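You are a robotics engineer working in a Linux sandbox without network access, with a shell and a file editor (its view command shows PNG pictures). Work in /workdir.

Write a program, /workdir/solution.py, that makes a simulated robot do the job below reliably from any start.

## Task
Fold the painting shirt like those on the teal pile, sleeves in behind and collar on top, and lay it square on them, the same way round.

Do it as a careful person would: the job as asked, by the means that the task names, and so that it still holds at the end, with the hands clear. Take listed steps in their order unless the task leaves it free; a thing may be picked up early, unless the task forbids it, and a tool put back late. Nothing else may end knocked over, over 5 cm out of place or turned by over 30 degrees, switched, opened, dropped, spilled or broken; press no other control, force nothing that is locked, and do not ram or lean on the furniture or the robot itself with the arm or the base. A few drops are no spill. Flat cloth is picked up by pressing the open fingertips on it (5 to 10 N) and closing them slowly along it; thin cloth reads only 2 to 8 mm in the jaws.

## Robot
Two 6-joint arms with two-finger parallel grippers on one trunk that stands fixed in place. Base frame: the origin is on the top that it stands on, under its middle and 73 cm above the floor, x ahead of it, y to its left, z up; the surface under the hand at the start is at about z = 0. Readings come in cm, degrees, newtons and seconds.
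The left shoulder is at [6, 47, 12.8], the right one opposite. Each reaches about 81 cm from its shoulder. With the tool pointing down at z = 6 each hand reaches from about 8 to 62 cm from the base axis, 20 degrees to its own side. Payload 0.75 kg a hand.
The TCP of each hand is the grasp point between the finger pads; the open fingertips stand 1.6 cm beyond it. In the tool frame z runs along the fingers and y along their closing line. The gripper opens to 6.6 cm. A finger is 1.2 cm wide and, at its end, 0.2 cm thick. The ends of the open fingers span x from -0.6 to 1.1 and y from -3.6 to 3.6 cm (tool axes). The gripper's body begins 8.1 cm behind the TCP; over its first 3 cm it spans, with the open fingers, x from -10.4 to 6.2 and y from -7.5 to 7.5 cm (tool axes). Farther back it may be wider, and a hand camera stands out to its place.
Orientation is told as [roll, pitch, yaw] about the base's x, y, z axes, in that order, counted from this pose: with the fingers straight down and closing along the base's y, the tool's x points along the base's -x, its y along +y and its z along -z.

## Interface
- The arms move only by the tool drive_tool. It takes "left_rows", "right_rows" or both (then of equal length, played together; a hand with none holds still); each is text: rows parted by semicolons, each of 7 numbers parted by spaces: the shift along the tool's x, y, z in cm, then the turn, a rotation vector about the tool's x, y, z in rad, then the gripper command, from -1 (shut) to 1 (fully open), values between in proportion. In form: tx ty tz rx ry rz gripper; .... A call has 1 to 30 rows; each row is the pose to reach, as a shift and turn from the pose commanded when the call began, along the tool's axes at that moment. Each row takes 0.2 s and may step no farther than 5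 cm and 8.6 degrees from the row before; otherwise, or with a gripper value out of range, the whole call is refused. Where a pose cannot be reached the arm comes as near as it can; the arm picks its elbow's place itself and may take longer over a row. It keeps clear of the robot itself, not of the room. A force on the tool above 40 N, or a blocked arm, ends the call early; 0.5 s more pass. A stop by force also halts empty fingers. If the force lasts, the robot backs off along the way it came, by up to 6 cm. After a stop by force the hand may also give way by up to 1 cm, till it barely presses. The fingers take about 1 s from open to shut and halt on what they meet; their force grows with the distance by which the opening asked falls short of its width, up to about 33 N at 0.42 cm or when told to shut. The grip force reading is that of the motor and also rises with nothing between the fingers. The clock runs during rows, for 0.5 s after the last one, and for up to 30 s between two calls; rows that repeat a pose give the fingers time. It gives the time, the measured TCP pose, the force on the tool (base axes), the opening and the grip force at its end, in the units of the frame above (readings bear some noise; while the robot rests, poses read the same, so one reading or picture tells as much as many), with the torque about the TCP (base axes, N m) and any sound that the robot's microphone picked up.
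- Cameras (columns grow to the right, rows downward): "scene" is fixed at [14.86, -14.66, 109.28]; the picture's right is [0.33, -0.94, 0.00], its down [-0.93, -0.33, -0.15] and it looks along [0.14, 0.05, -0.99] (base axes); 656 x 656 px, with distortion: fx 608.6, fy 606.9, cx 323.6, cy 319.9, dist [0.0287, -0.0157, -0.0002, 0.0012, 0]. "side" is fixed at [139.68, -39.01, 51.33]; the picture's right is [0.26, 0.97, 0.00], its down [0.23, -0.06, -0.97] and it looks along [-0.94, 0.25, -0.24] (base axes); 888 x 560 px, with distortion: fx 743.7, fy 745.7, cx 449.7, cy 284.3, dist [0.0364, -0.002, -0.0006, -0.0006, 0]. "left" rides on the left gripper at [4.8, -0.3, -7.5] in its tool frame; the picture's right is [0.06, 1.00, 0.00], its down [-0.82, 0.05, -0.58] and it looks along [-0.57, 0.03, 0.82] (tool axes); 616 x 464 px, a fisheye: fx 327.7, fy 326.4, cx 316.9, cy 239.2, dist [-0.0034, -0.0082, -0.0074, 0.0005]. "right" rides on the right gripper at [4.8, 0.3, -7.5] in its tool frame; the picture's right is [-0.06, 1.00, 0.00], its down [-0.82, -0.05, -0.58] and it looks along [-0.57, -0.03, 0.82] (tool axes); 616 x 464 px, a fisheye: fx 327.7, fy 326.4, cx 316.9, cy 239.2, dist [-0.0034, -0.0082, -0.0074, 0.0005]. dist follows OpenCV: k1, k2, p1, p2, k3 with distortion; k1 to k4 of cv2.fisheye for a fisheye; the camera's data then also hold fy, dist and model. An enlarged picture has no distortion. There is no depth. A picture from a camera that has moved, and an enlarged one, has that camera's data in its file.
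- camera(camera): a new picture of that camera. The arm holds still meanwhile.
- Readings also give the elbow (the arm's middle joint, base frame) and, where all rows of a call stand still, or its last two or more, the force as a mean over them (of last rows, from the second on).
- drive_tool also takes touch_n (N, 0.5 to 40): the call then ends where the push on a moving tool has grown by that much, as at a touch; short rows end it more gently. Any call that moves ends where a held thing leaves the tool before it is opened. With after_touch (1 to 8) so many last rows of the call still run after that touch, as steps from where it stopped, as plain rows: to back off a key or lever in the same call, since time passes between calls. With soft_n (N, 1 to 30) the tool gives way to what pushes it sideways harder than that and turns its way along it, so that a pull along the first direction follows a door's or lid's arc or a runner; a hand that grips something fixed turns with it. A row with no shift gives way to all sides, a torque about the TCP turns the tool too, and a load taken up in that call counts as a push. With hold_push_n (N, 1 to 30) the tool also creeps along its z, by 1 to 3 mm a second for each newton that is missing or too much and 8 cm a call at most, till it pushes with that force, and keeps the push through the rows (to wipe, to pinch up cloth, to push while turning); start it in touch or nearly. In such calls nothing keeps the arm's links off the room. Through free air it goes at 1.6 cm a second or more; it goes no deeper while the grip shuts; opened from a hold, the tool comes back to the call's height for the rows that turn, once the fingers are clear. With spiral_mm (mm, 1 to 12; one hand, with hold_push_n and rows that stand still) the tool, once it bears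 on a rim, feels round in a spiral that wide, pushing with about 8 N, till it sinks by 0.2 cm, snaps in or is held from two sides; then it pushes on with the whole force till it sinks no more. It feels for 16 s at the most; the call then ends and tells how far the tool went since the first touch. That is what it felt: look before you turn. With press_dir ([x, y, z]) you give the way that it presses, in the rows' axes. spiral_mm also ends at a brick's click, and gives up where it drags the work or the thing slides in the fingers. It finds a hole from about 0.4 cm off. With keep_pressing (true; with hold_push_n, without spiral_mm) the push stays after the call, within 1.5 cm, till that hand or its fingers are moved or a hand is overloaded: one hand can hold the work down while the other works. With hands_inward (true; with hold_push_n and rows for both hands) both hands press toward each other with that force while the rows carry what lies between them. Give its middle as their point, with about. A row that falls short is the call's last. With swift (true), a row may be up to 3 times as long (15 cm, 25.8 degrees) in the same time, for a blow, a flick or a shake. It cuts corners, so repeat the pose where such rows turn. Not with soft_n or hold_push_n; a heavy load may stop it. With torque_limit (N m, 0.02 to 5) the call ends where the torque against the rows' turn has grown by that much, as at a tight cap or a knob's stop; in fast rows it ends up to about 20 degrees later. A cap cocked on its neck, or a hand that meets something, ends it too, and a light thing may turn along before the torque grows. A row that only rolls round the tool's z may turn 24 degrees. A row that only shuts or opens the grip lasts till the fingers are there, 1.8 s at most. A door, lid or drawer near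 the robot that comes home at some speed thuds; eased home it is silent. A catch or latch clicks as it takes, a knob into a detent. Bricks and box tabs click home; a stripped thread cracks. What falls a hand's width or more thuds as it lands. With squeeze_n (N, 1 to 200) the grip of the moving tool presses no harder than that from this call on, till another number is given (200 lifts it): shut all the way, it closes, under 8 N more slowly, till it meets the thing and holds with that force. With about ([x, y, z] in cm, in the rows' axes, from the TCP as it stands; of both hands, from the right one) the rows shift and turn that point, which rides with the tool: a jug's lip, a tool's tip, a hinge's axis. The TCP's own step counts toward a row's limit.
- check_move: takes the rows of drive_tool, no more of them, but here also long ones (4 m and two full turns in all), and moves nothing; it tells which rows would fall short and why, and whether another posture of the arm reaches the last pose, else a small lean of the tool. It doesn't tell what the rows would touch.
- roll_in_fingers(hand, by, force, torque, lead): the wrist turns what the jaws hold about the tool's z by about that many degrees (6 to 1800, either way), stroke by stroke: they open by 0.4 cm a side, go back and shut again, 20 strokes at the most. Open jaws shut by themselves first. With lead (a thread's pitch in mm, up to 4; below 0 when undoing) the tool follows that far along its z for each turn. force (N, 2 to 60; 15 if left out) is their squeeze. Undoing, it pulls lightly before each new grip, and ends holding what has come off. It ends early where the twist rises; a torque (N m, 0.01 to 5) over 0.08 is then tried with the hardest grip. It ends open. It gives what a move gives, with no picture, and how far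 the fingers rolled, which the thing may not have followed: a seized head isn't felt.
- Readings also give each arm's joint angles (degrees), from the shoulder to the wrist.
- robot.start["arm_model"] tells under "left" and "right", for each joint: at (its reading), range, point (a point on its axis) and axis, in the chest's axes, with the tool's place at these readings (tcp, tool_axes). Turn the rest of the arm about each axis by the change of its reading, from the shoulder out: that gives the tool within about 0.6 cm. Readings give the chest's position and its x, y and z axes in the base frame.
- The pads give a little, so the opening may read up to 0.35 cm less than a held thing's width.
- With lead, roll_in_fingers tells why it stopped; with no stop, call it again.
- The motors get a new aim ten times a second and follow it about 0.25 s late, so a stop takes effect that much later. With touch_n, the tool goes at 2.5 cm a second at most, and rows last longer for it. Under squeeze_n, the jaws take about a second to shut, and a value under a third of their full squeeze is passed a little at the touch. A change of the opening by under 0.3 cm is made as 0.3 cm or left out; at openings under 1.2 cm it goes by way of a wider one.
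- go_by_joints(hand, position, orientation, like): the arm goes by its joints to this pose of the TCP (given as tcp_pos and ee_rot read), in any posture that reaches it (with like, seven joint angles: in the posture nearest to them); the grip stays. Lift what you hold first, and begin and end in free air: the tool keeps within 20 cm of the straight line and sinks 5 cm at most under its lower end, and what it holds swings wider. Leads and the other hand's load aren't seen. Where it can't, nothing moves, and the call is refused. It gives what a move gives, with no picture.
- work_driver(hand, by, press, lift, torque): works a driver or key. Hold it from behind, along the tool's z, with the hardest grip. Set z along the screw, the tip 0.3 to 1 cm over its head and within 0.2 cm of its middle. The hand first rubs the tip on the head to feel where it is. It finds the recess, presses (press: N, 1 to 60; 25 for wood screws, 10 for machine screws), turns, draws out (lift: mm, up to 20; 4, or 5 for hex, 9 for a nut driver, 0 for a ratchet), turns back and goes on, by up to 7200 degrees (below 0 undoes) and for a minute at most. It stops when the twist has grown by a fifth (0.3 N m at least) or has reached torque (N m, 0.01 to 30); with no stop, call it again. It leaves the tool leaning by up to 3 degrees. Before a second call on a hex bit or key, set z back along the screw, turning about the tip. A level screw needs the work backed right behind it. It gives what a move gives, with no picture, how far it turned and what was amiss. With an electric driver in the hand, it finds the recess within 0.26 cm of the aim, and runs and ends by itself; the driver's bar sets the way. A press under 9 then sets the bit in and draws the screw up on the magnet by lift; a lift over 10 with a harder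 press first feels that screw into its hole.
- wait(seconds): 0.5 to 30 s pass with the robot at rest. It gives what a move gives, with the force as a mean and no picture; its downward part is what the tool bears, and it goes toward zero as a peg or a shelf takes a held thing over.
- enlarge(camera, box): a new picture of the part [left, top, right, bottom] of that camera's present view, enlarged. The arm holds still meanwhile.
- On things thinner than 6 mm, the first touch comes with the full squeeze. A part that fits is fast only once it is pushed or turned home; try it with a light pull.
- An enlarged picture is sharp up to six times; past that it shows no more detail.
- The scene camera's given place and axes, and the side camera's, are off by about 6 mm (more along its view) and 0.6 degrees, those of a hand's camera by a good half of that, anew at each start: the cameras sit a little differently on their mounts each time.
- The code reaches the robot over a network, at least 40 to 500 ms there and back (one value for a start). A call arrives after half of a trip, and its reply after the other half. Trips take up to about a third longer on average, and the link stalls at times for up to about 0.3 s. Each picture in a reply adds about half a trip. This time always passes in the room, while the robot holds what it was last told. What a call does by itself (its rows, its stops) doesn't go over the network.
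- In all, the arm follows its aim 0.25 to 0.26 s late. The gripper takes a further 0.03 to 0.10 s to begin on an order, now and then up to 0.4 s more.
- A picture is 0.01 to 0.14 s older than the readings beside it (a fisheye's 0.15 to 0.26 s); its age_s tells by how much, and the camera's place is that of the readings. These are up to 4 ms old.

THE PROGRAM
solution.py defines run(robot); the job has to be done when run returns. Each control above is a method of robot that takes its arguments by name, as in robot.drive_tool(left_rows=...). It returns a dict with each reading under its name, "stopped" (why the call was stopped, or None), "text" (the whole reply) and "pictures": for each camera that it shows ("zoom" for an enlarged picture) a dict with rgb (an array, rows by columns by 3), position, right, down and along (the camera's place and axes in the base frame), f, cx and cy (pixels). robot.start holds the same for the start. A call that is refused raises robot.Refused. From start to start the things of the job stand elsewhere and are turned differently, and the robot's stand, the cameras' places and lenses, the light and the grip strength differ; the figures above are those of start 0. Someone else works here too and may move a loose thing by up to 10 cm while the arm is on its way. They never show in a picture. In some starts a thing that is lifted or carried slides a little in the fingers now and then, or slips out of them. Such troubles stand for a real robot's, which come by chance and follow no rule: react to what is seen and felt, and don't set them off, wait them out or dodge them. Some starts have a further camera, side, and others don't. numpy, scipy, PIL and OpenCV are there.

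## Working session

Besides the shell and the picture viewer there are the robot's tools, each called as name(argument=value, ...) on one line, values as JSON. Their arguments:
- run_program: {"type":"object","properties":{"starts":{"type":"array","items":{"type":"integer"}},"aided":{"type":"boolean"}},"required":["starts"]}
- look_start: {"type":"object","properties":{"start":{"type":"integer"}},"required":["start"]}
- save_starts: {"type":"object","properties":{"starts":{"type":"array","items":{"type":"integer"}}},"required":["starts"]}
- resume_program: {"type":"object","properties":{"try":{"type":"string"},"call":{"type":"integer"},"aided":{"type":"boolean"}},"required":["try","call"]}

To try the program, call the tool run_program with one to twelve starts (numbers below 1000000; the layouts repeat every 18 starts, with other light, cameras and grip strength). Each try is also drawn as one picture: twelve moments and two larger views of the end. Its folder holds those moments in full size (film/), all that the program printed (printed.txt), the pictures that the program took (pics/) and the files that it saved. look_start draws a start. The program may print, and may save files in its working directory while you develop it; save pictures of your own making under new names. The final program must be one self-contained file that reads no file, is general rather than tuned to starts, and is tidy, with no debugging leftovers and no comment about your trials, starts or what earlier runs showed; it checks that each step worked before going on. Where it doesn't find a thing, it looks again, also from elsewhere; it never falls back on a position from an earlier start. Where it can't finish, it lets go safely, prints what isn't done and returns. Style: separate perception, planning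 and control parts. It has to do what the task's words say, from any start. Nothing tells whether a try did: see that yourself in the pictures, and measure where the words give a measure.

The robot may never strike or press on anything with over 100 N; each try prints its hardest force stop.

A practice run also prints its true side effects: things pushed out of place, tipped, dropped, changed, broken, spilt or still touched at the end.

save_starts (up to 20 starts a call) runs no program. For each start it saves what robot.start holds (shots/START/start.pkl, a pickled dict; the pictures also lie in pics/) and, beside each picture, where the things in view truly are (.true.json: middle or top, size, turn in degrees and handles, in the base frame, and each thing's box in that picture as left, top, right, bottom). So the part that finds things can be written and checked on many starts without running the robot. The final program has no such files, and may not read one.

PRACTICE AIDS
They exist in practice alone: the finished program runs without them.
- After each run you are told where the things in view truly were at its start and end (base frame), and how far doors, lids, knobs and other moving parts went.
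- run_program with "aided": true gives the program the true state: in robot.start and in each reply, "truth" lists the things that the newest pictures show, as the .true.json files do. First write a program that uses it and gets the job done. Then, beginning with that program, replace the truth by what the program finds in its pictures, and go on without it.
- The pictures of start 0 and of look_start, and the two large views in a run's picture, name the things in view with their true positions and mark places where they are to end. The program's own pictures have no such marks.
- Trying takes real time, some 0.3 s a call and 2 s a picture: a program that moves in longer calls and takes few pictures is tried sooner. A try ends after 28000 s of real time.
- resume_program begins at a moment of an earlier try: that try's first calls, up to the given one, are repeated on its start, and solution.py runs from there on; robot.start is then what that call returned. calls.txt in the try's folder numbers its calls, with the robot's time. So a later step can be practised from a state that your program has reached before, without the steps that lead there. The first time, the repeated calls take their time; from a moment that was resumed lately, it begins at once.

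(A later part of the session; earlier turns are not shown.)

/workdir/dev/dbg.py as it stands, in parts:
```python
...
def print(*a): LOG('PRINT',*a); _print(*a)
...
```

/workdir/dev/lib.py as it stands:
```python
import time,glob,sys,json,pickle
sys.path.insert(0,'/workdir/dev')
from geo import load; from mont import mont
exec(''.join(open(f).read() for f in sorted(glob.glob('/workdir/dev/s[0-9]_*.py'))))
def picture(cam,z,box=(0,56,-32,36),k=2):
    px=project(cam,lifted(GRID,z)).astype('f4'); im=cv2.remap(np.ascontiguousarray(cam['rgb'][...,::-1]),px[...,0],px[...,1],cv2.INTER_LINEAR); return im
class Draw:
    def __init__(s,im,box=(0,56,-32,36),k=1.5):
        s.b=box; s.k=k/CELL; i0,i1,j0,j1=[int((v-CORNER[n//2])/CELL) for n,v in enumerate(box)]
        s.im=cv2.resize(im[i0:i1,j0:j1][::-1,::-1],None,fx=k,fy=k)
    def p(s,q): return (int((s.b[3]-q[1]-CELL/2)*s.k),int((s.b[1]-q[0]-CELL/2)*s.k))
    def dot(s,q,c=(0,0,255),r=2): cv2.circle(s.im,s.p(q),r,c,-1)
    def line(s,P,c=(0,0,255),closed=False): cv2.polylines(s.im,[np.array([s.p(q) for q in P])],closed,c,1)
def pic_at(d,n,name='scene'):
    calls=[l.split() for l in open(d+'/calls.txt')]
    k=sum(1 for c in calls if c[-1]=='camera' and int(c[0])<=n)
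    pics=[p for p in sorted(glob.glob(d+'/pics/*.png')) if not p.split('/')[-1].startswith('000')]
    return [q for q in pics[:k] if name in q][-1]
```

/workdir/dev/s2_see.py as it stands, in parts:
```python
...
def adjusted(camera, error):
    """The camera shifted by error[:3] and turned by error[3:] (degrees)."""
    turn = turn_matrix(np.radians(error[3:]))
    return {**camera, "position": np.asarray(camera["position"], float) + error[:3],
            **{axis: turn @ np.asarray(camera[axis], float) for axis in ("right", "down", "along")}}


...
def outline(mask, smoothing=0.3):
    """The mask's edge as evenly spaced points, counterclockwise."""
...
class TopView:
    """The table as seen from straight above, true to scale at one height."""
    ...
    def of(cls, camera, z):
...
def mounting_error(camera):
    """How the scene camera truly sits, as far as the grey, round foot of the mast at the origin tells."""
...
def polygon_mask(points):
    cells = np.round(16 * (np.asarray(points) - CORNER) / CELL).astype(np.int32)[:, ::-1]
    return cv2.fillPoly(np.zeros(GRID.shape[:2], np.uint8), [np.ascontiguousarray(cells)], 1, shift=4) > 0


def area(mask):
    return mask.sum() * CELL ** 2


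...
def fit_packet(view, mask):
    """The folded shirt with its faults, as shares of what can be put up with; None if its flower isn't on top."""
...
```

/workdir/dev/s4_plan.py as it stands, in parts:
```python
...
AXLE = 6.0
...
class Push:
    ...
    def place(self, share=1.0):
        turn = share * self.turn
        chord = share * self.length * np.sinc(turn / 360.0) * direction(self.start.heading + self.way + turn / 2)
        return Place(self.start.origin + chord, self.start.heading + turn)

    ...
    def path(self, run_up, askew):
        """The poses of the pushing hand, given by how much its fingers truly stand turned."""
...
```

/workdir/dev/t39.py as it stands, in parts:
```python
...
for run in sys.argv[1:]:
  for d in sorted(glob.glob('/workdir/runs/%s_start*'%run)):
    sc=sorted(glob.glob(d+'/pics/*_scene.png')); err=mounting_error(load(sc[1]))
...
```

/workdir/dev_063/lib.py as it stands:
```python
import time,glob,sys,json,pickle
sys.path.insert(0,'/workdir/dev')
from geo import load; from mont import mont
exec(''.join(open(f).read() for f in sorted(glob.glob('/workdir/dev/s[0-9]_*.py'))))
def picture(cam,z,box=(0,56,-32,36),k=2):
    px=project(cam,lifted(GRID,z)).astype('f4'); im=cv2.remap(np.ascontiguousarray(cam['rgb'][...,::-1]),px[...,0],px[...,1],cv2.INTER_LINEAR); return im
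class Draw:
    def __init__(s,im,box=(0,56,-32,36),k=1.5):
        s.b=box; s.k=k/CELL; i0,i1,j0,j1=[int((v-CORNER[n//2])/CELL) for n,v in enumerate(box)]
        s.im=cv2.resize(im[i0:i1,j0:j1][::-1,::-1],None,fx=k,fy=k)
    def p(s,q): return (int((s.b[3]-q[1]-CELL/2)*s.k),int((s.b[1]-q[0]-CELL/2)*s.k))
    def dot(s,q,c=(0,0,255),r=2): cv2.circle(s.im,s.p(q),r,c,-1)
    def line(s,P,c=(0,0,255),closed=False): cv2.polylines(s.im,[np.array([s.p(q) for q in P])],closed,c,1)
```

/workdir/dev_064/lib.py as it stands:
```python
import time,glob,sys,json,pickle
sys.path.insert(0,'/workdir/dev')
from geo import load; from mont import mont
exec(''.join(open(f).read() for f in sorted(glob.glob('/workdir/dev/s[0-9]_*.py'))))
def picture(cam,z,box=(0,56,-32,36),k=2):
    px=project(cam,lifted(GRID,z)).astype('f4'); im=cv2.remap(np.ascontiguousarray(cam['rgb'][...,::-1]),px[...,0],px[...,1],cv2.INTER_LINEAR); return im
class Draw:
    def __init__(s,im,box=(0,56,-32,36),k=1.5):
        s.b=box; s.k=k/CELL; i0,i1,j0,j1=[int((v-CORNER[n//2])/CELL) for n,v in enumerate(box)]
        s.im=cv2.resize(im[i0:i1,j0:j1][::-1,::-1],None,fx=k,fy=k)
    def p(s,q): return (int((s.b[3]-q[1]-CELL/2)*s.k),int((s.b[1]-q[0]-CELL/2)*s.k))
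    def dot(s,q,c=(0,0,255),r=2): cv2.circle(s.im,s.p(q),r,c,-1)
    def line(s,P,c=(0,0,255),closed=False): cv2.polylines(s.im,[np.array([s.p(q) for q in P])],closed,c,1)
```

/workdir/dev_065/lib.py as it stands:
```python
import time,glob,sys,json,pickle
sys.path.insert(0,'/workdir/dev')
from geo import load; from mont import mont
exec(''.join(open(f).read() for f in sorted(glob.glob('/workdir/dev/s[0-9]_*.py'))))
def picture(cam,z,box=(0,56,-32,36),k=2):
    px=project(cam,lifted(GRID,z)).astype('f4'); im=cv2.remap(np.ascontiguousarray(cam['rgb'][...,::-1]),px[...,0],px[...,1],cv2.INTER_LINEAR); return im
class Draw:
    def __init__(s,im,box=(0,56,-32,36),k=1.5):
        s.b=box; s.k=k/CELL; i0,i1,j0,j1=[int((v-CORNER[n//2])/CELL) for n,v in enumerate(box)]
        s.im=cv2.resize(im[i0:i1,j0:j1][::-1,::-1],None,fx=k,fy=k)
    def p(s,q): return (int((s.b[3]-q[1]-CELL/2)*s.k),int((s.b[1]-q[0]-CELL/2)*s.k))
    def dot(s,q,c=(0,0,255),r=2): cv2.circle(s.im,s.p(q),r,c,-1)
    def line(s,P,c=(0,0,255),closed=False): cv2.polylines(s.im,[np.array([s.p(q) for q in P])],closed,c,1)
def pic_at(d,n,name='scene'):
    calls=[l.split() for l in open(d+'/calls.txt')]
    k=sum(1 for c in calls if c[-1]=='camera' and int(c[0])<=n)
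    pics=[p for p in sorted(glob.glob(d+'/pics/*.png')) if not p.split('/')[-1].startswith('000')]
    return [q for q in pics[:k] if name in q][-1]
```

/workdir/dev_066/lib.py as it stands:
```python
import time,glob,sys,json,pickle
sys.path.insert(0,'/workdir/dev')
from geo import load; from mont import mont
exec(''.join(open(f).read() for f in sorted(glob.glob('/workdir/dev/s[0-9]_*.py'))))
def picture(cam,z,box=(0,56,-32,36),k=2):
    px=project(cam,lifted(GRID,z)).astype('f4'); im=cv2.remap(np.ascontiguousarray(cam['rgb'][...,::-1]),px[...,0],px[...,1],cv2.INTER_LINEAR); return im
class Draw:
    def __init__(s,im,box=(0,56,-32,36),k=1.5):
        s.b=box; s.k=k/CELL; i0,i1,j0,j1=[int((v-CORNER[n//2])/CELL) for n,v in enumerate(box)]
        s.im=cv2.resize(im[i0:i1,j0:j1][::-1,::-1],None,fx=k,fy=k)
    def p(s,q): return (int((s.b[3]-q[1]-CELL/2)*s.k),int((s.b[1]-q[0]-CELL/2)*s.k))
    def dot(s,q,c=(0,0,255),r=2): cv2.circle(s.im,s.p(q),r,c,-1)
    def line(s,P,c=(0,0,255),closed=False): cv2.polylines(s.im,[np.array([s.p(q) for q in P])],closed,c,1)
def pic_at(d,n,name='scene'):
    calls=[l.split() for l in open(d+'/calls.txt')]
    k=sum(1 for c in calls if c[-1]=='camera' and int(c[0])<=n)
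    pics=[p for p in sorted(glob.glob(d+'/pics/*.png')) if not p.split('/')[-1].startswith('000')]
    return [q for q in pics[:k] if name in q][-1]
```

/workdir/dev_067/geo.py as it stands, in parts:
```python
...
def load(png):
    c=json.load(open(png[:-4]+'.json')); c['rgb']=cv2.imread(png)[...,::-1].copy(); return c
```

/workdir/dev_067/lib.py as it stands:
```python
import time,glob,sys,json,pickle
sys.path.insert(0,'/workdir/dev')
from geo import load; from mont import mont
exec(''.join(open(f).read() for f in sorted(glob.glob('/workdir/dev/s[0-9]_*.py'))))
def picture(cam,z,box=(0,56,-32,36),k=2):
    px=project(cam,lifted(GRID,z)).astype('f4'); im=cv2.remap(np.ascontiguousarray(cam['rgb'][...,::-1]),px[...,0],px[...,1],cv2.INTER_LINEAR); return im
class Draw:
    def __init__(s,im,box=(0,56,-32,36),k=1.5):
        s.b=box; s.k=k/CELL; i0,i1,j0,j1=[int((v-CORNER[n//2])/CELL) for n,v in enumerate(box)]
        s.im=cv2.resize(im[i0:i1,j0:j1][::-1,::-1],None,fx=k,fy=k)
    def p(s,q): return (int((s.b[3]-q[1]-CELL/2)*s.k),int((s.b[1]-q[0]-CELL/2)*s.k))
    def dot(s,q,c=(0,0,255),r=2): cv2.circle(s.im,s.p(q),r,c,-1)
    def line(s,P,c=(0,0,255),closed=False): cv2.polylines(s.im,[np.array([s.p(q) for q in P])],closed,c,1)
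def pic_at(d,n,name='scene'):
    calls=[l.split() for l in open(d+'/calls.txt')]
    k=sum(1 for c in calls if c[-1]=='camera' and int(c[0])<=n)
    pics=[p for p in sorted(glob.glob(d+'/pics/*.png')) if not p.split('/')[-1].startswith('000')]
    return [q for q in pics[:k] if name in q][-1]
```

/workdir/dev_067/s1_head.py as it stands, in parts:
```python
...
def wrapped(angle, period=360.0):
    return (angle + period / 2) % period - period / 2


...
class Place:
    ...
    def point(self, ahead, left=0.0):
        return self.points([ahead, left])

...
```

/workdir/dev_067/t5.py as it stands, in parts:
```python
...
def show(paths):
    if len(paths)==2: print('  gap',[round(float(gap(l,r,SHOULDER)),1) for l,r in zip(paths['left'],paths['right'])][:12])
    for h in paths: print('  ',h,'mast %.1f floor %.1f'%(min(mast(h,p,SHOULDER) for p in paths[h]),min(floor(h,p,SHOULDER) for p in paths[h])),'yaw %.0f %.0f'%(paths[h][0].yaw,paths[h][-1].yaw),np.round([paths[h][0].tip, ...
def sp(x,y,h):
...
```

```bash
cd /workdir && cp solution.py solution_068.py && mkdir -p dev_068 && cp dev/s[0-9]_*.py dev/dbg.py dev_068/ && cat > dev/ends_068.py <<'E'
E={115:([33.3,36.3,5.5],[[23.9,35.4],[25.8,42.5],[32.6,40.5],[33.4,31.1]],[21.6,38.1,4.8],[31.9,35.8,83],[30.6,36.6,83],[32.5,35.8,82],[31.5,36.2,79]),
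116:([38.2,40.4,5.4],[[30.1,35.8],[29.7,44.6],[36.6,39.5],[37.2,39.6]],[27.1,40.8,4.6],[37.6,39.8,92],[36.7,39.1,93],[38.3,40.7,94],[37.1,40.1,91]),
117:([38.4,50.2,5.3],[[28.6,49.2],[32.0,59.1],[35.8,56.6],[36.9,52.4]],[28.2,54.1,4.4],[38.0,50.2,65],[37.0,49.9,66],[38.9,50.9,66],[38.0,50.5,63]),
118:([33.1,44.9,5.4],[[25.0,41.4],[24.1,48.0],[32.3,43.7],[28.9,48.5]],[22.1,43.9,4.3],[32.9,44.6,91],[31.8,44.4,90],[32.5,46.0,92],[31.5,45.6,89]),
119:([35.8,41.5,5.5],[[29.6,38.7],[29.2,48.7],[31.5,39.9],[32.9,36.1]],[23.9,41.9,4.3],[35.6,42.0,96],[33.6,40.7,95],[32.1,39.4,110],[31.2,38.5,107]),
120:([34.3,41.3,5.3],[[27.2,36.4],[28.6,49.6],[31.1,41.7],[30.2,34.0]],[23.6,45.3,3.6],[34.8,41.5,77],[33.0,41.7,77],[33.6,43.0,65],[32.7,42.5,63]),
121:([32.1,39.8,5.4],[[23.5,37.8],[26.2,45.3],[31.6,45.0],[28.9,34.8]],[21.2,41.4,4.3],[31.4,40.2,83],[30.1,40.7,82],[30.4,40.1,82],[29.4,40.5,79]),
122:([36.2,39.2,5.5],[[27.5,37.0],[25.6,42.2],[34.2,40.8],[37.9,35.2]],[25.3,37.5,4.6],[35.6,39.7,103],[34.5,38.8,102],[34.8,39.1,104],[33.8,37.8,101]),
123:([33.9,38.2,5.4],[[24.7,35.7],[27.6,44.5],[30.1,37.9],[32.7,39.7]],[22.7,41.7,4.1],[33.8,38.4,69],[32.4,38.6,69],[34.2,38.3,68],[33.3,37.8,65]),
124:([32.7,39.1,5.4],[[23.5,35.4],[24.2,43.2],[28.3,39.1],[30.1,40.6]],[21.7,38.8,4.3],[32.6,39.0,90],[31.3,38.8,90],[31.2,40.7,94],[30.0,40.1,91]),
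125:([35.2,45.0,5.4],[[26.8,40.4],[25.6,47.6],[32.1,44.9],[33.1,44.8]],[23.6,44.4,4.3],[34.1,44.9,89],[33.4,44.6,87],[35.6,45.5,89],[34.6,45.3,86]),
126:([33.9,47.2,5.5],[[27.2,41.1],[26.0,49.5],[26.5,54.0],[35.3,47.2]],[22.9,43.1,4.1],[34.1,46.4,104],[33.0,45.6,103],[34.0,47.7,104],[33.0,46.5,101])}
E
python3 dev/judge.py 068; cp dev/m1.png dev/m2.png; python3 dev/t39.py 068
```

```text
115 mid [1.3, 0.7] neck [-10.5, 1.0] 4.8 hem [[-7.9, -1.4], [-6.9, 5.9]] cuffs [[0.1, 4.8], [2.1, -4.5]] pile off 0.6 1.0 turn 1 4 394_scene.png
116 mid [0.6, 0.6] neck [-10.5, 1.4] 4.6 hem [[-7.6, -3.7], [-7.7, 5.1]] cuffs [[-1.0, -0.3], [-0.4, -0.2]] pile off 1.1 1.1 turn -2 2 261_scene.png
117 mid [0.4, 0.2] neck [-10.5, -0.6] 4.4 hem [[-8.1, -4.9], [-9.2, 5.5]] cuffs [[-4.7, 4.9], [-1.9, 1.5]] pile off 1.1 1.2 turn -1 3 272_left.png
118 mid [0.2, 0.3] neck [-10.8, -0.5] 4.3 hem [[-8.0, -3.1], [-8.7, 3.6]] cuffs [[-0.6, -0.9], [-3.9, 4.0]] pile off 1.5 1.2 turn -1 1 269_scene.png
119 mid [0.1, -0.5] neck [-11.6, 1.1] 4.3 hem [[-6.3, -2.7], [-5.7, 7.3]] cuffs [[-4.3, -1.7], [-3.3, -5.6]] pile off 4.4 3.3 turn -14 -12 500_left.png
120 mid [-0.4, -0.3] neck [-11.8, 1.2] 3.6 hem [[-6.3, -6.7], [-7.9, 6.5]] cuffs [[-3.7, -0.6], [-2.8, -8.3]] pile off 1.9 0.9 turn 12 14 271_left.png
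121 mid [0.7, -0.3] neck [-10.3, -0.1] 4.3 hem [[-7.5, -3.3], [-5.8, 4.4]] cuffs [[-0.4, 4.8], [-1.8, -5.7]] pile off 1.0 0.7 turn 1 3 254_scene.png
122 mid [0.5, -0.6] neck [-10.5, 0.2] 4.6 hem [[-8.5, -0.8], [-9.2, 4.7]] cuffs [[-1.1, 1.4], [1.2, -4.9]] pile off 1.0 1.2 turn -1 1 883_left.png
123 mid [0.2, -0.2] neck [-11.5, -0.9] 4.1 hem [[-7.5, -5.8], [-8.0, 3.5]] cuffs [[-3.3, -1.8], [-1.5, 0.8]] pile off 0.4 1.2 turn 1 4 263_scene.png
124 mid [0.1, 0.1] neck [-10.9, -0.2] 4.3 hem [[-9.1, -3.6], [-8.4, 4.2]] cuffs [[-4.3, 0.1], [-2.5, 1.6]] pile off 2.2 1.8 turn -4 -1 293_scene.png
125 mid [1.1, 0.1] neck [-10.5, -0.7] 4.3 hem [[-7.2, -4.6], [-8.5, 2.6]] cuffs [[-2.0, -0.0], [-1.0, -0.1]] pile off 1.6 1.4 turn 0 1 321_scene.png
126 mid [-0.0, 0.8] neck [-11.7, -0.5] 4.1 hem [[-8.0, -3.5], [-7.1, 5.0]] cuffs [[-5.5, 9.2], [1.4, 0.5]] pile off 1.3 0.9 turn 0 2 295_left.png
068_start115 e 0.8 c -0.3 len 37.4 heading 6.4 packet half [22.6 19.9] flower [5.6 0.5] turn 1.0 out 0.24
068_start116 e 0.2 c -0.2 len 39.0 heading 1.3 packet half [21.5 20. ] flower [4.3 0.2] turn -2.0 out 0.34
068_start117 e -0.3 c -0.1 len 37.6 heading 1.1 packet half [21.3 19.6] flower [ 3.9 -0.3] turn -1.0 out 0.24
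068_start118 e 0.1 c -0.1 len 37.3 heading 1.0 packet half [21.5 18.6] flower [ 3.9 -0.5] turn -1.0 out 0.32
068_start119 e 0.9 c 0.0 len 37.0 heading 5.0 packet half [22.2 19.5] flower [ 3.5 -0.3] turn -0.0 out 0.42
068_start120 e -0.1 c -0.2 len 36.3 heading 3.2 packet half [22.2 19.9] flower [3.3 0.3] turn -2.0 out 0.22
068_start121 e 0.0 c 0.1 len 37.7 heading 2.4 packet half [22.  18.4] flower [4.3 0.5] turn -2.0 out 0.32
068_start122 e -0.4 c -0.2 len 38.8 heading 1.5 packet half [21.1 19.9] flower [4.8 0.2] turn -3.0 out 0.30
068_start123 e -0.6 c -0.2 len 37.6 heading 3.2 packet half [21.6 18.9] flower [ 3.4 -0.3] turn -3.0 out 0.37
068_start124 e -0.1 c -0.2 len 37.6 heading 4.4 packet half [21.6 19. ] flower [4.8 0.2] turn -1.0 out 0.18
068_start125 e -0.0 c -0.2 len 37.6 heading 3.3 packet half [22.1 19.7] flower [4.9 0.3] turn 0.0 out 0.23
068_start126 e -1.0 c -0.3 len 37.5 heading 1.2 packet half [21.7 18.7] flower [ 3.5 -0.8] turn -1.0 out 0.40
```

View /workdir/dev/m2.png

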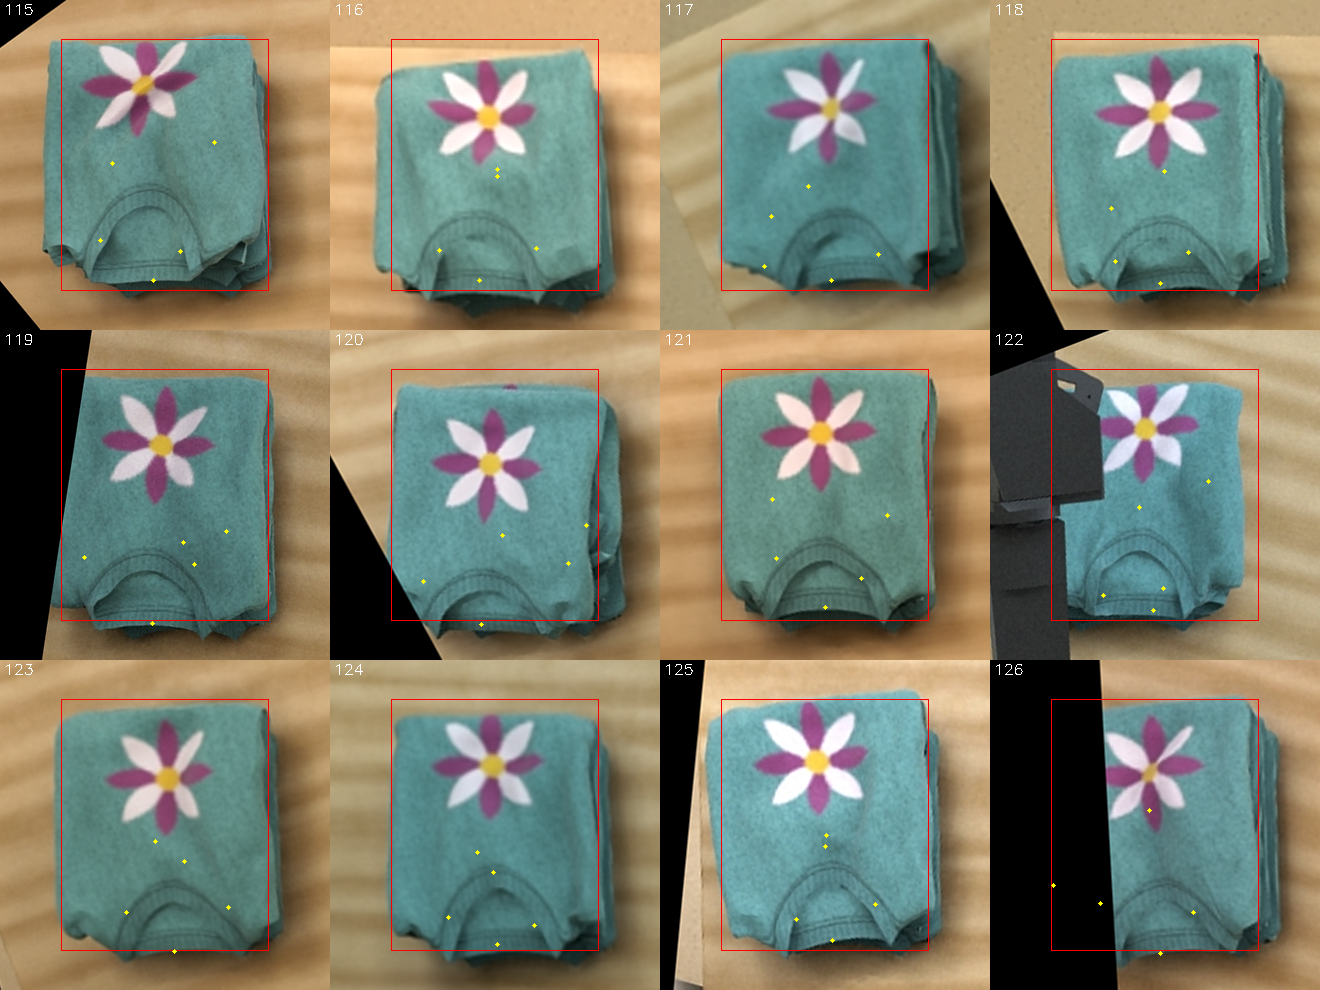

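View /workdir/dev/m1.png

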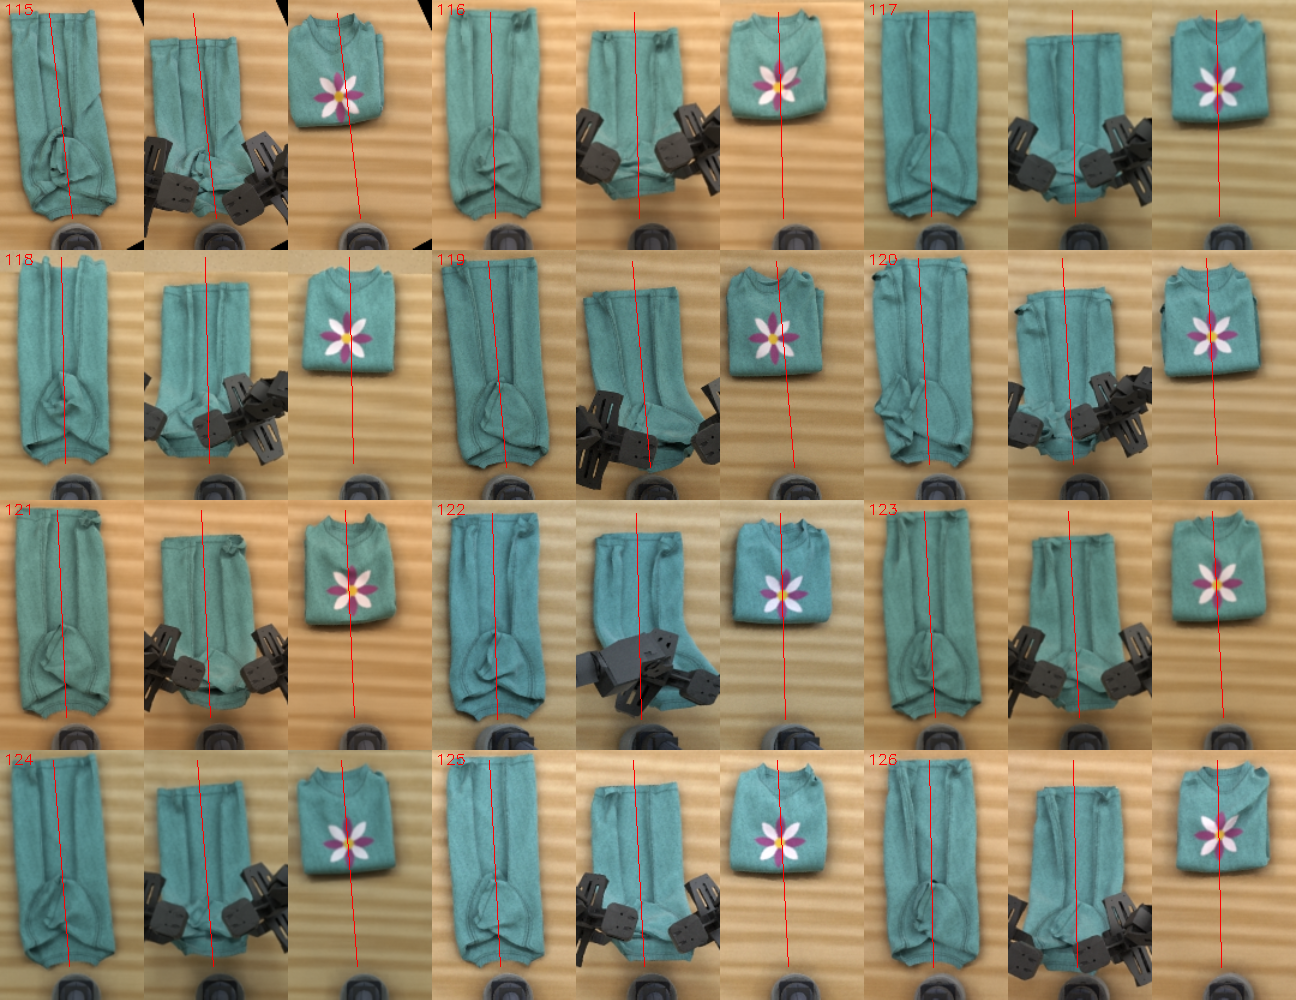

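```bash
cd /workdir && cat dev/seq.py; ls runs/068_start122/pics/*_scene.png | wc -l; grep -n -i "stop" runs/068_start122/calls.txt | head; head -5 runs/068_start122/calls.txt; ls runs/068_start122; python3 dev/seq.py 5 0 068_start122
```

```text
"""seq.py RUN_startN first last : ortho views of the scene pictures"""
import sys; sys.path.insert(0,'/workdir/dev')
from lib import *
tiles=[]
for a in sys.argv[3:]:
    d='/workdir/runs/'+a; sc=sorted(glob.glob(d+'/pics/*_scene.png')); err=mounting_error(load(sc[1]))
    for f in sc[int(sys.argv[1]):int(sys.argv[2]) or None]:
        D=Draw(picture(adjusted(load(f),err),1.0),(0,54,-28,22),1.3); cv2.putText(D.im,a[9:]+' '+f[-13:-10],(2,12),0,0.45,(255,255,255),1); tiles.append(D.im)
C=5; tiles+=[np.zeros_like(tiles[0])]*(-len(tiles)%C)
cv2.imwrite('/workdir/dev/m1.png',np.vstack([np.hstack(tiles[i:i+C]) for i in range(0,len(tiles),C)]))
84
1 1.8 s go_by_joints
2 4.1 s go_by_joints
3 4.3 s camera
4 4.6 s camera
5 4.8 s camera
calls.txt
film
film.png
pics
printed.txt
solution.py
```

```bash
cd /workdir && python3 dev/seq.py 5 30 068_start122; cp dev/m1.png dev/m2.png; python3 dev/seq.py 30 55 068_start122; cp dev/m1.png dev/m3.png;  python3 dev/seq.py 55 80 068_start122; cat runs/068_start122/printed.txt; grep -v -E "(camera|drive_tool|go_by_joints)$" runs/068_start122/calls.txt | head
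```

```text
This attempt has failed: the folded shirt isn't neat (creased flower)
Spreading anew: the left hand can't reach [ 6.3 -8.   0. ]
Spreading anew: the left hand can't reach [ 6.4 -7.7  0. ]
This attempt has failed: the cloth is out of reach
Spreading anew: the left hand can't reach [ 6.5 -9.3  0. ]
Spreading anew: the left hand can't reach [ 6.5 -9.2  0. ]
This attempt has failed: the folded shirt isn't neat (creased flower)
```

View /workdir/dev/m2.png

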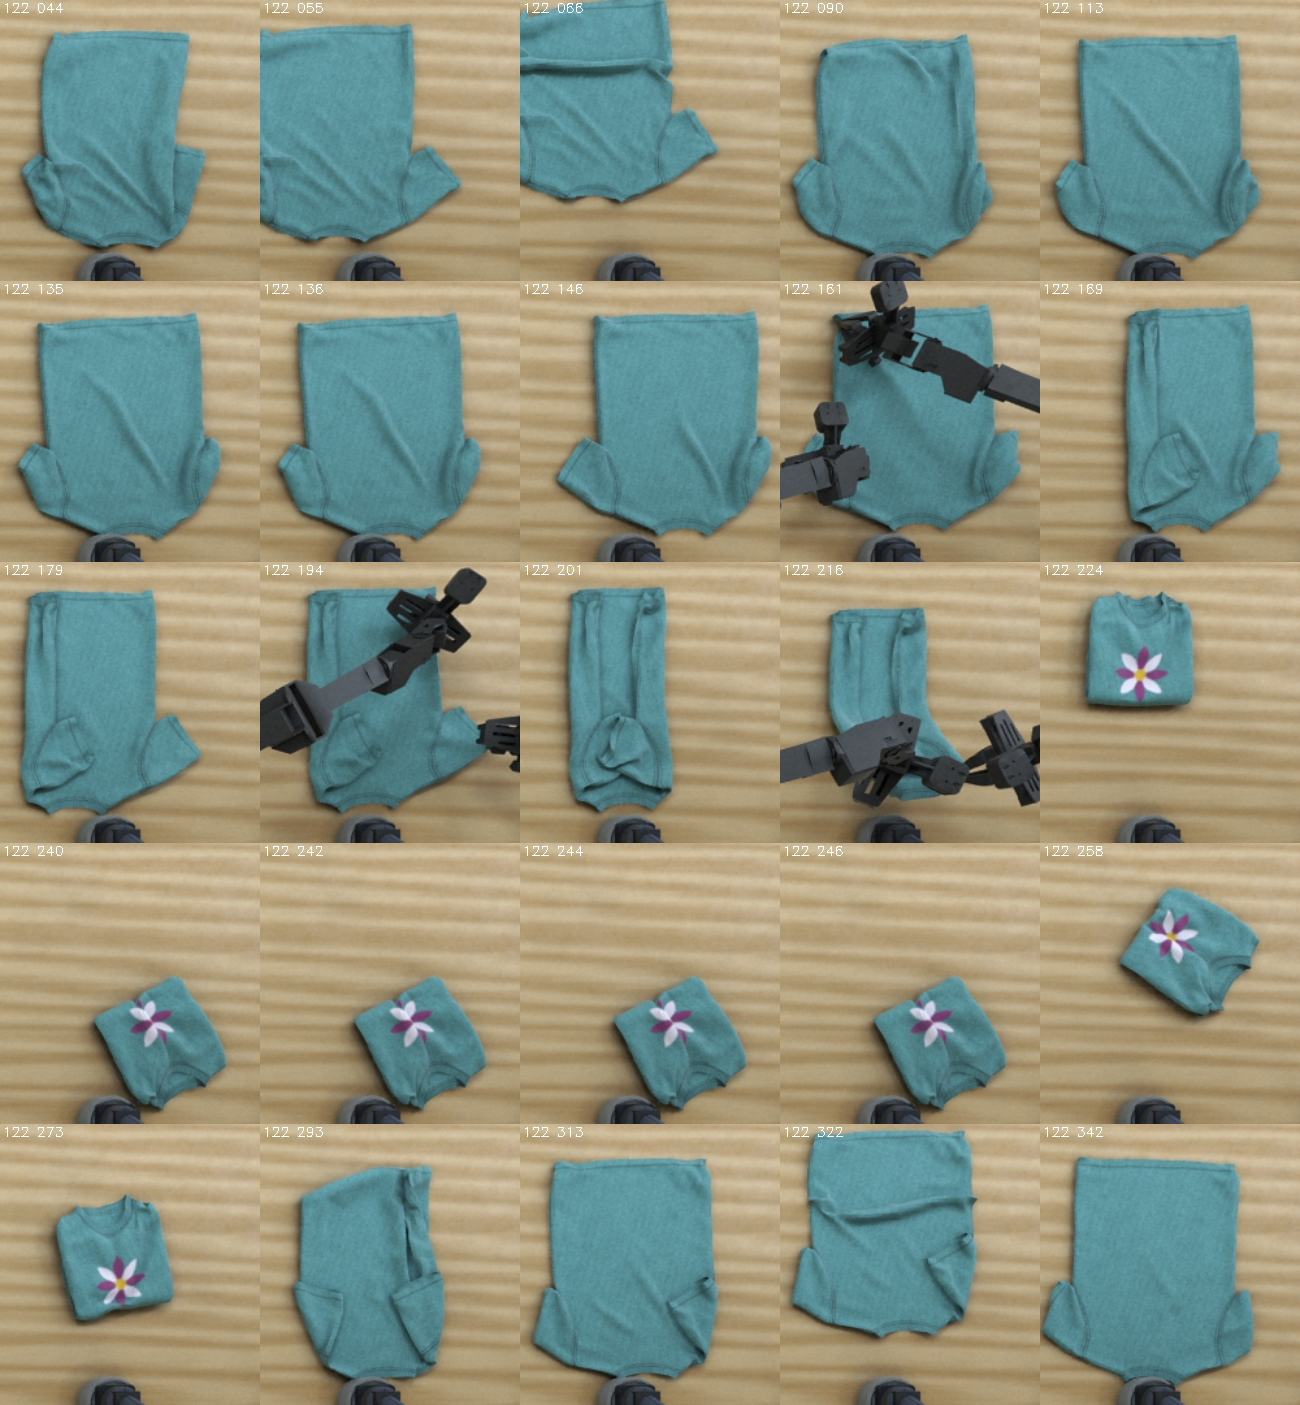

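View /workdir/dev/m3.png

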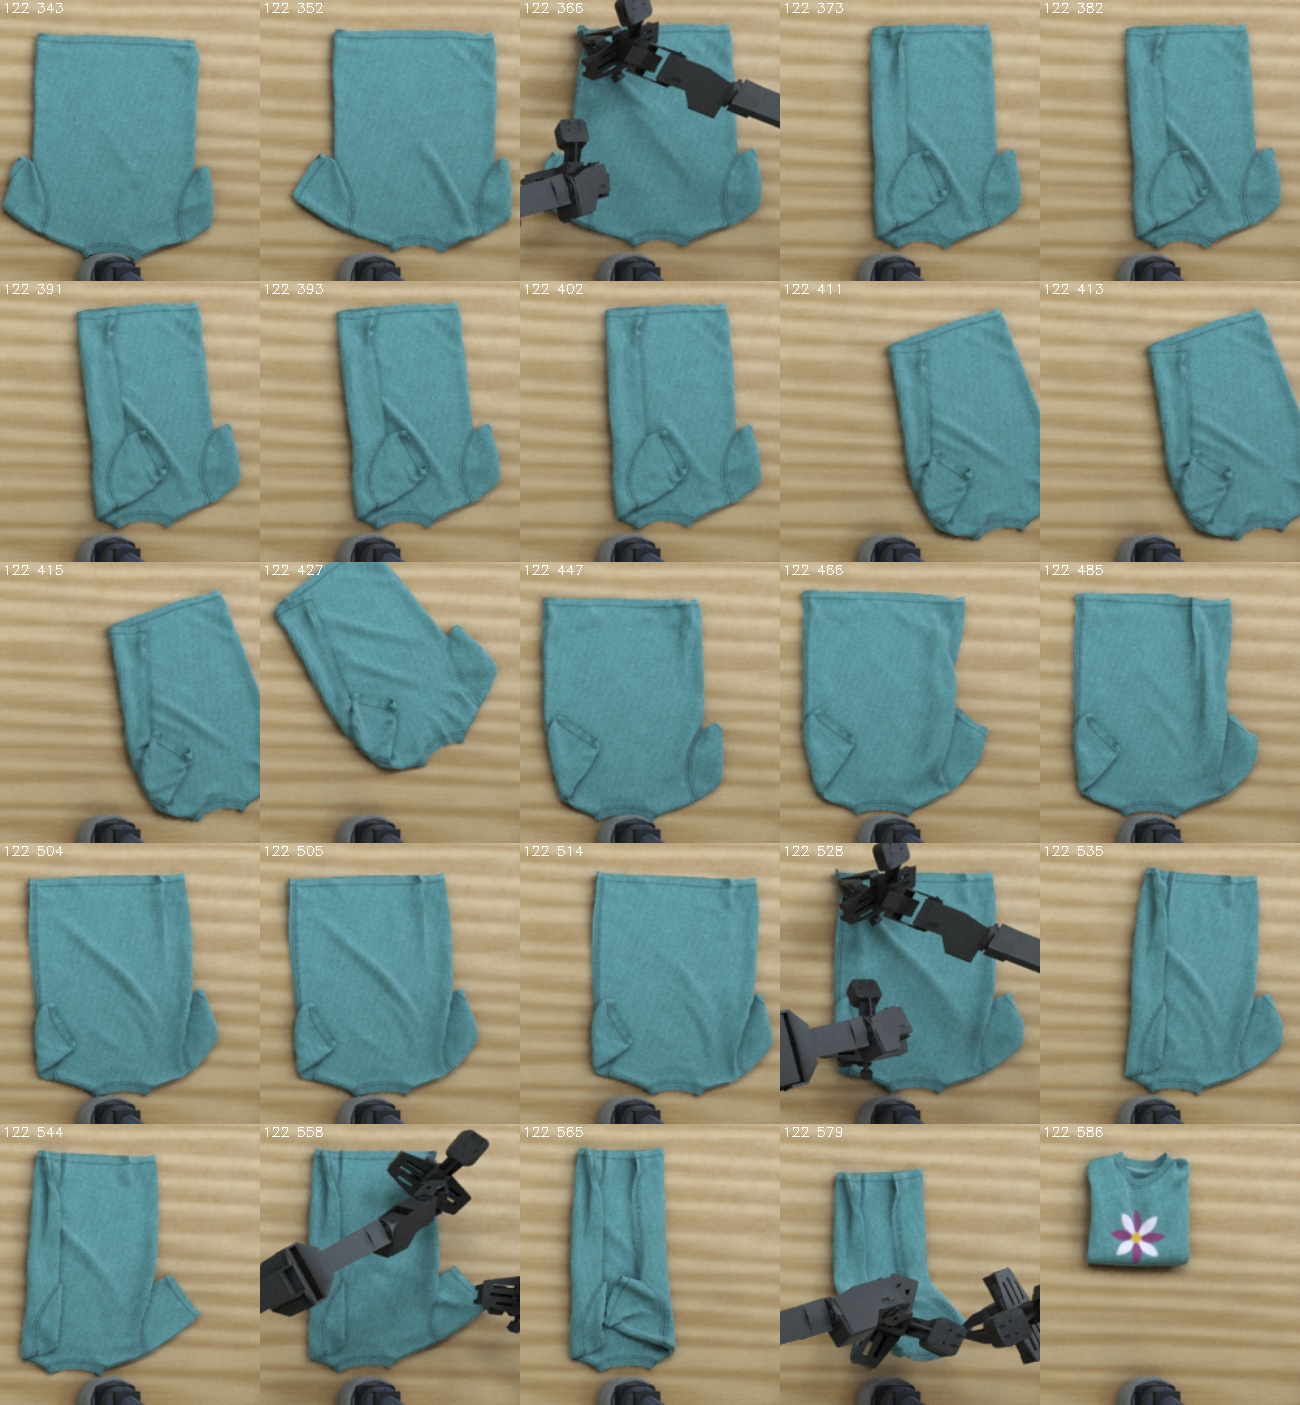

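View /workdir/dev/m1.png

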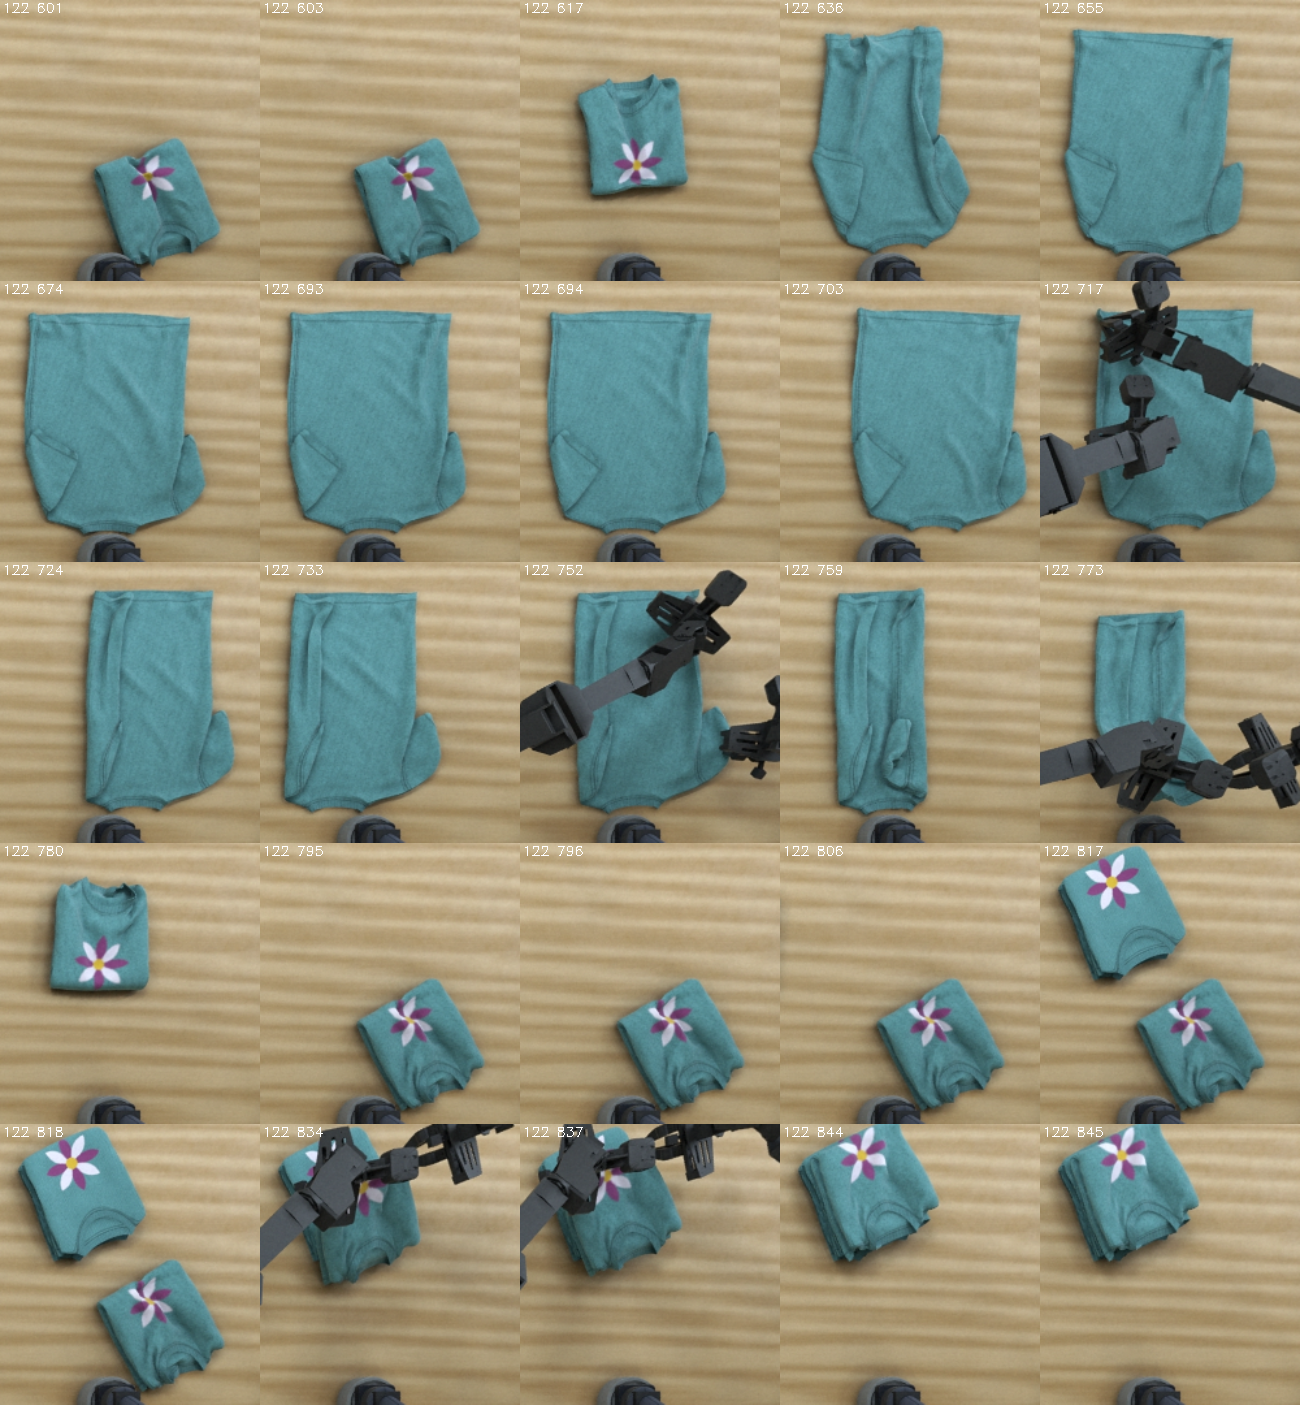

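```bash
cd /workdir && cat > dev/t41.py <<'E'
import sys; sys.path.insert(0,'/workdir/dev')
from lib import *
tiles=[]
for run in sys.argv[1:]:
  for d in sorted(glob.glob('/workdir/runs/%s_start*'%run)):
    sc=sorted(glob.glob(d+'/pics/*_scene.png')); err=mounting_error(load(sc[1]))
    near=polygon_mask(np.array([(0,-36),(0,20),(52,20),(52,-36)])); prev=None
    for i in range(5,len(sc)):
        v=TopView.of(adjusted(load(sc[i]),err),1.5); m=v.cloth&near
        lab,n=ndimage.label(m)
        if n==0: continue
        m=lab==1+np.argmax(np.bincount(lab.ravel())[1:])
        p=fit_packet(v,m) if 280<area(m)<560 else None
        if p is not None and prev is not None and abs(wrapped(prev.place.heading-180))<25 and abs(wrapped(p.place.heading-30))<35:
            gap=np.linalg.norm(outline(m),axis=1).min()
            print(d[14:],sc[i][-13:-10],'from',prev.place.origin.round(1),'%.0f'%prev.place.heading,'axle',p.place.point(-AXLE).round(1),'%.0f'%p.place.heading,'mast %.1f'%gap,'width %.1f->%.1f'%(2*prev.half[1],2*p.half[1]),'flower %.2f->%.2f ridges %.2f->%.2f'%(prev.faults['creased flower'],p.faults['creased flower'],prev.faults['ridges'],p.faults['ridges']))
            D=Draw(picture(adjusted(load(sc[i]),err),1.5),(-2,34,-32,4),1.4); cv2.putText(D.im,d.split('start')[1],(3,14),0,0.5,(0,0,255),1); tiles.append(D.im)
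        prev=p
C=7; tiles+=[np.zeros_like(tiles[0])]*(-len(tiles)%C)
cv2.imwrite('/workdir/dev/m1.png',np.vstack([np.hstack(tiles[i:i+C]) for i in range(0,len(tiles),C)]))
E
python3 dev/t41.py 067 068; grep -n "MAST_FOOT" dev/s[0-9]_*.py
```

```text
067_start103 184 from [36.   2.5] -179 axle [ 11.2 -16.9] 37 mast 10.7 width 19.3->19.2 flower 0.62->0.68 ridges 0.09->0.56
067_start104 220 from [38.1  4.6] -179 axle [ 10.5 -15.7] 35 mast 8.6 width 18.4->18.6 flower 0.67->0.70 ridges 0.19->0.86
067_start105 180 from [37.9  1.8] -179 axle [ 10.4 -15.2] 32 mast 8.2 width 20.1->20.3 flower 0.58->0.63 ridges 0.46->0.75
067_start106 185 from [37.9  4.5] 180 axle [ 10.7 -16.4] 30 mast 10.2 width 18.2->18.2 flower 0.68->0.99 ridges 0.03->0.36
067_start107 211 from [37.5  4. ] -176 axle [  9.4 -17.3] 33 mast 10.4 width 18.8->18.6 flower 0.63->0.71 ridges 0.51->0.80
067_start108 159 from [36.7  1.8] 179 axle [ 10.1 -13.7] 28 mast 6.4 width 20.8->20.5 flower 0.60->0.64 ridges 0.47->0.79
067_start109 201 from [38.1  2.1] -176 axle [  9.5 -14.9] 31 mast 8.1 width 19.4->19.3 flower 0.59->0.61 ridges 0.40->0.38
067_start110 206 from [38.6  2.3] -178 axle [  8.3 -15.5] 24 mast 7.7 width 19.7->19.7 flower 0.60->0.64 ridges 0.15->0.29
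067_start111 203 from [37.3  2.2] -175 axle [ 11.2 -15.1] 36 mast 9.9 width 18.4->17.8 flower 0.57->0.60 ridges 0.24->0.37
067_start112 228 from [38.2  2.6] -176 axle [  9.9 -15.6] 31 mast 8.7 width 19.7->19.3 flower 0.57->0.61 ridges 0.13->0.38
067_start113 181 from [36.2  2.3] 179 axle [ 11.1 -17. ] 34 mast 9.6 width 20.3->20.1 flower 0.63->0.70 ridges 0.25->0.92
067_start114 189 from [38.   1.2] 178 axle [ 10.2 -15.9] 33 mast 8.8 width 19.5->19.1 flower 0.59->0.61 ridges 0.70->0.87
068_start115 313 from [37.3  6. ] -176 axle [ 10.5 -14.9] 31 mast 7.9 width 19.9->19.9 flower 0.58->0.74 ridges 0.09->0.84
068_start116 186 from [38.2  4. ] -178 axle [ 10.3 -15.1] 29 mast 8.6 width 20.0->20.0 flower 0.70->0.66 ridges 0.19->0.30
068_start117 179 from [37.4  2. ] -178 axle [ 10.  -15.2] 28 mast 8.4 width 19.6->19.3 flower 0.62->0.78 ridges 0.06->0.21
068_start118 194 from [37.5  3. ] 177 axle [ 10.5 -16.5] 34 mast 10.5 width 18.6->18.3 flower 0.58->0.60 ridges 0.12->0.10
068_start119 410 from [37.1  5. ] 178 axle [ 11.3 -15.3] 34 mast 10.1 width 18.7->18.2 flower 0.64->0.67 ridges 0.57->0.12
068_start120 188 from [37.2  3.9] -175 axle [  8.9 -15. ] 23 mast 8.4 width 19.9->19.8 flower 0.58->0.68 ridges 0.11->0.21
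068_start121 179 from [37.3  3.2] -176 axle [ 10.6 -17.2] 36 mast 11.3 width 18.4->18.0 flower 0.56->0.63 ridges 0.31->0.46
068_start122 240 from [36.9  2.9] 180 axle [  9.4 -11.6] 23 mast 6.1 width 19.9->19.4 flower 0.60->1.52 ridges 0.14->0.44
068_start122 601 from [37.2  3.1] -180 axle [  8.9 -10.1] 20 mast 4.9 width 18.8->18.8 flower 0.64->1.16 ridges 0.14->0.46
068_start122 795 from [35.9  2.6] 176 axle [  9.3 -11.8] 28 mast 5.8 width 18.0->18.4 flower 0.62->1.01 ridges 0.40->0.81
068_start123 179 from [37.7  2.3] -176 axle [ 10.6 -16.2] 34 mast 10.0 width 18.9->18.7 flower 0.58->0.61 ridges 0.11->0.31
068_start124 201 from [37.2  3.9] -175 axle [ 10.4 -16. ] 27 mast 9.5 width 19.0->18.9 flower 0.60->0.67 ridges 0.07->0.33
068_start125 229 from [37.5  3.5] 178 axle [ 10.2 -14.9] 28 mast 8.9 width 19.7->19.5 flower 0.59->0.65 ridges 0.12->0.17
068_start126 185 from [37.7  1.1] -177 axle [ 10.3 -15.6] 33 mast 9.3 width 18.7->18.2 flower 0.63->0.67 ridges 0.51->0.23
dev/s2_see.py:8:MAST_FOOT = 5.4
dev/s2_see.py:191:    inner, outer = (project(camera, lifted(middles + (MAST_FOOT + off) * rim, 0.5)) for off in (-0.3, 0.3))
dev/s4_plan.py:20:ROBOT_FEET = ((np.zeros(2), MAST_FOOT), (SHOULDER["left"][:2], 11.5))
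```

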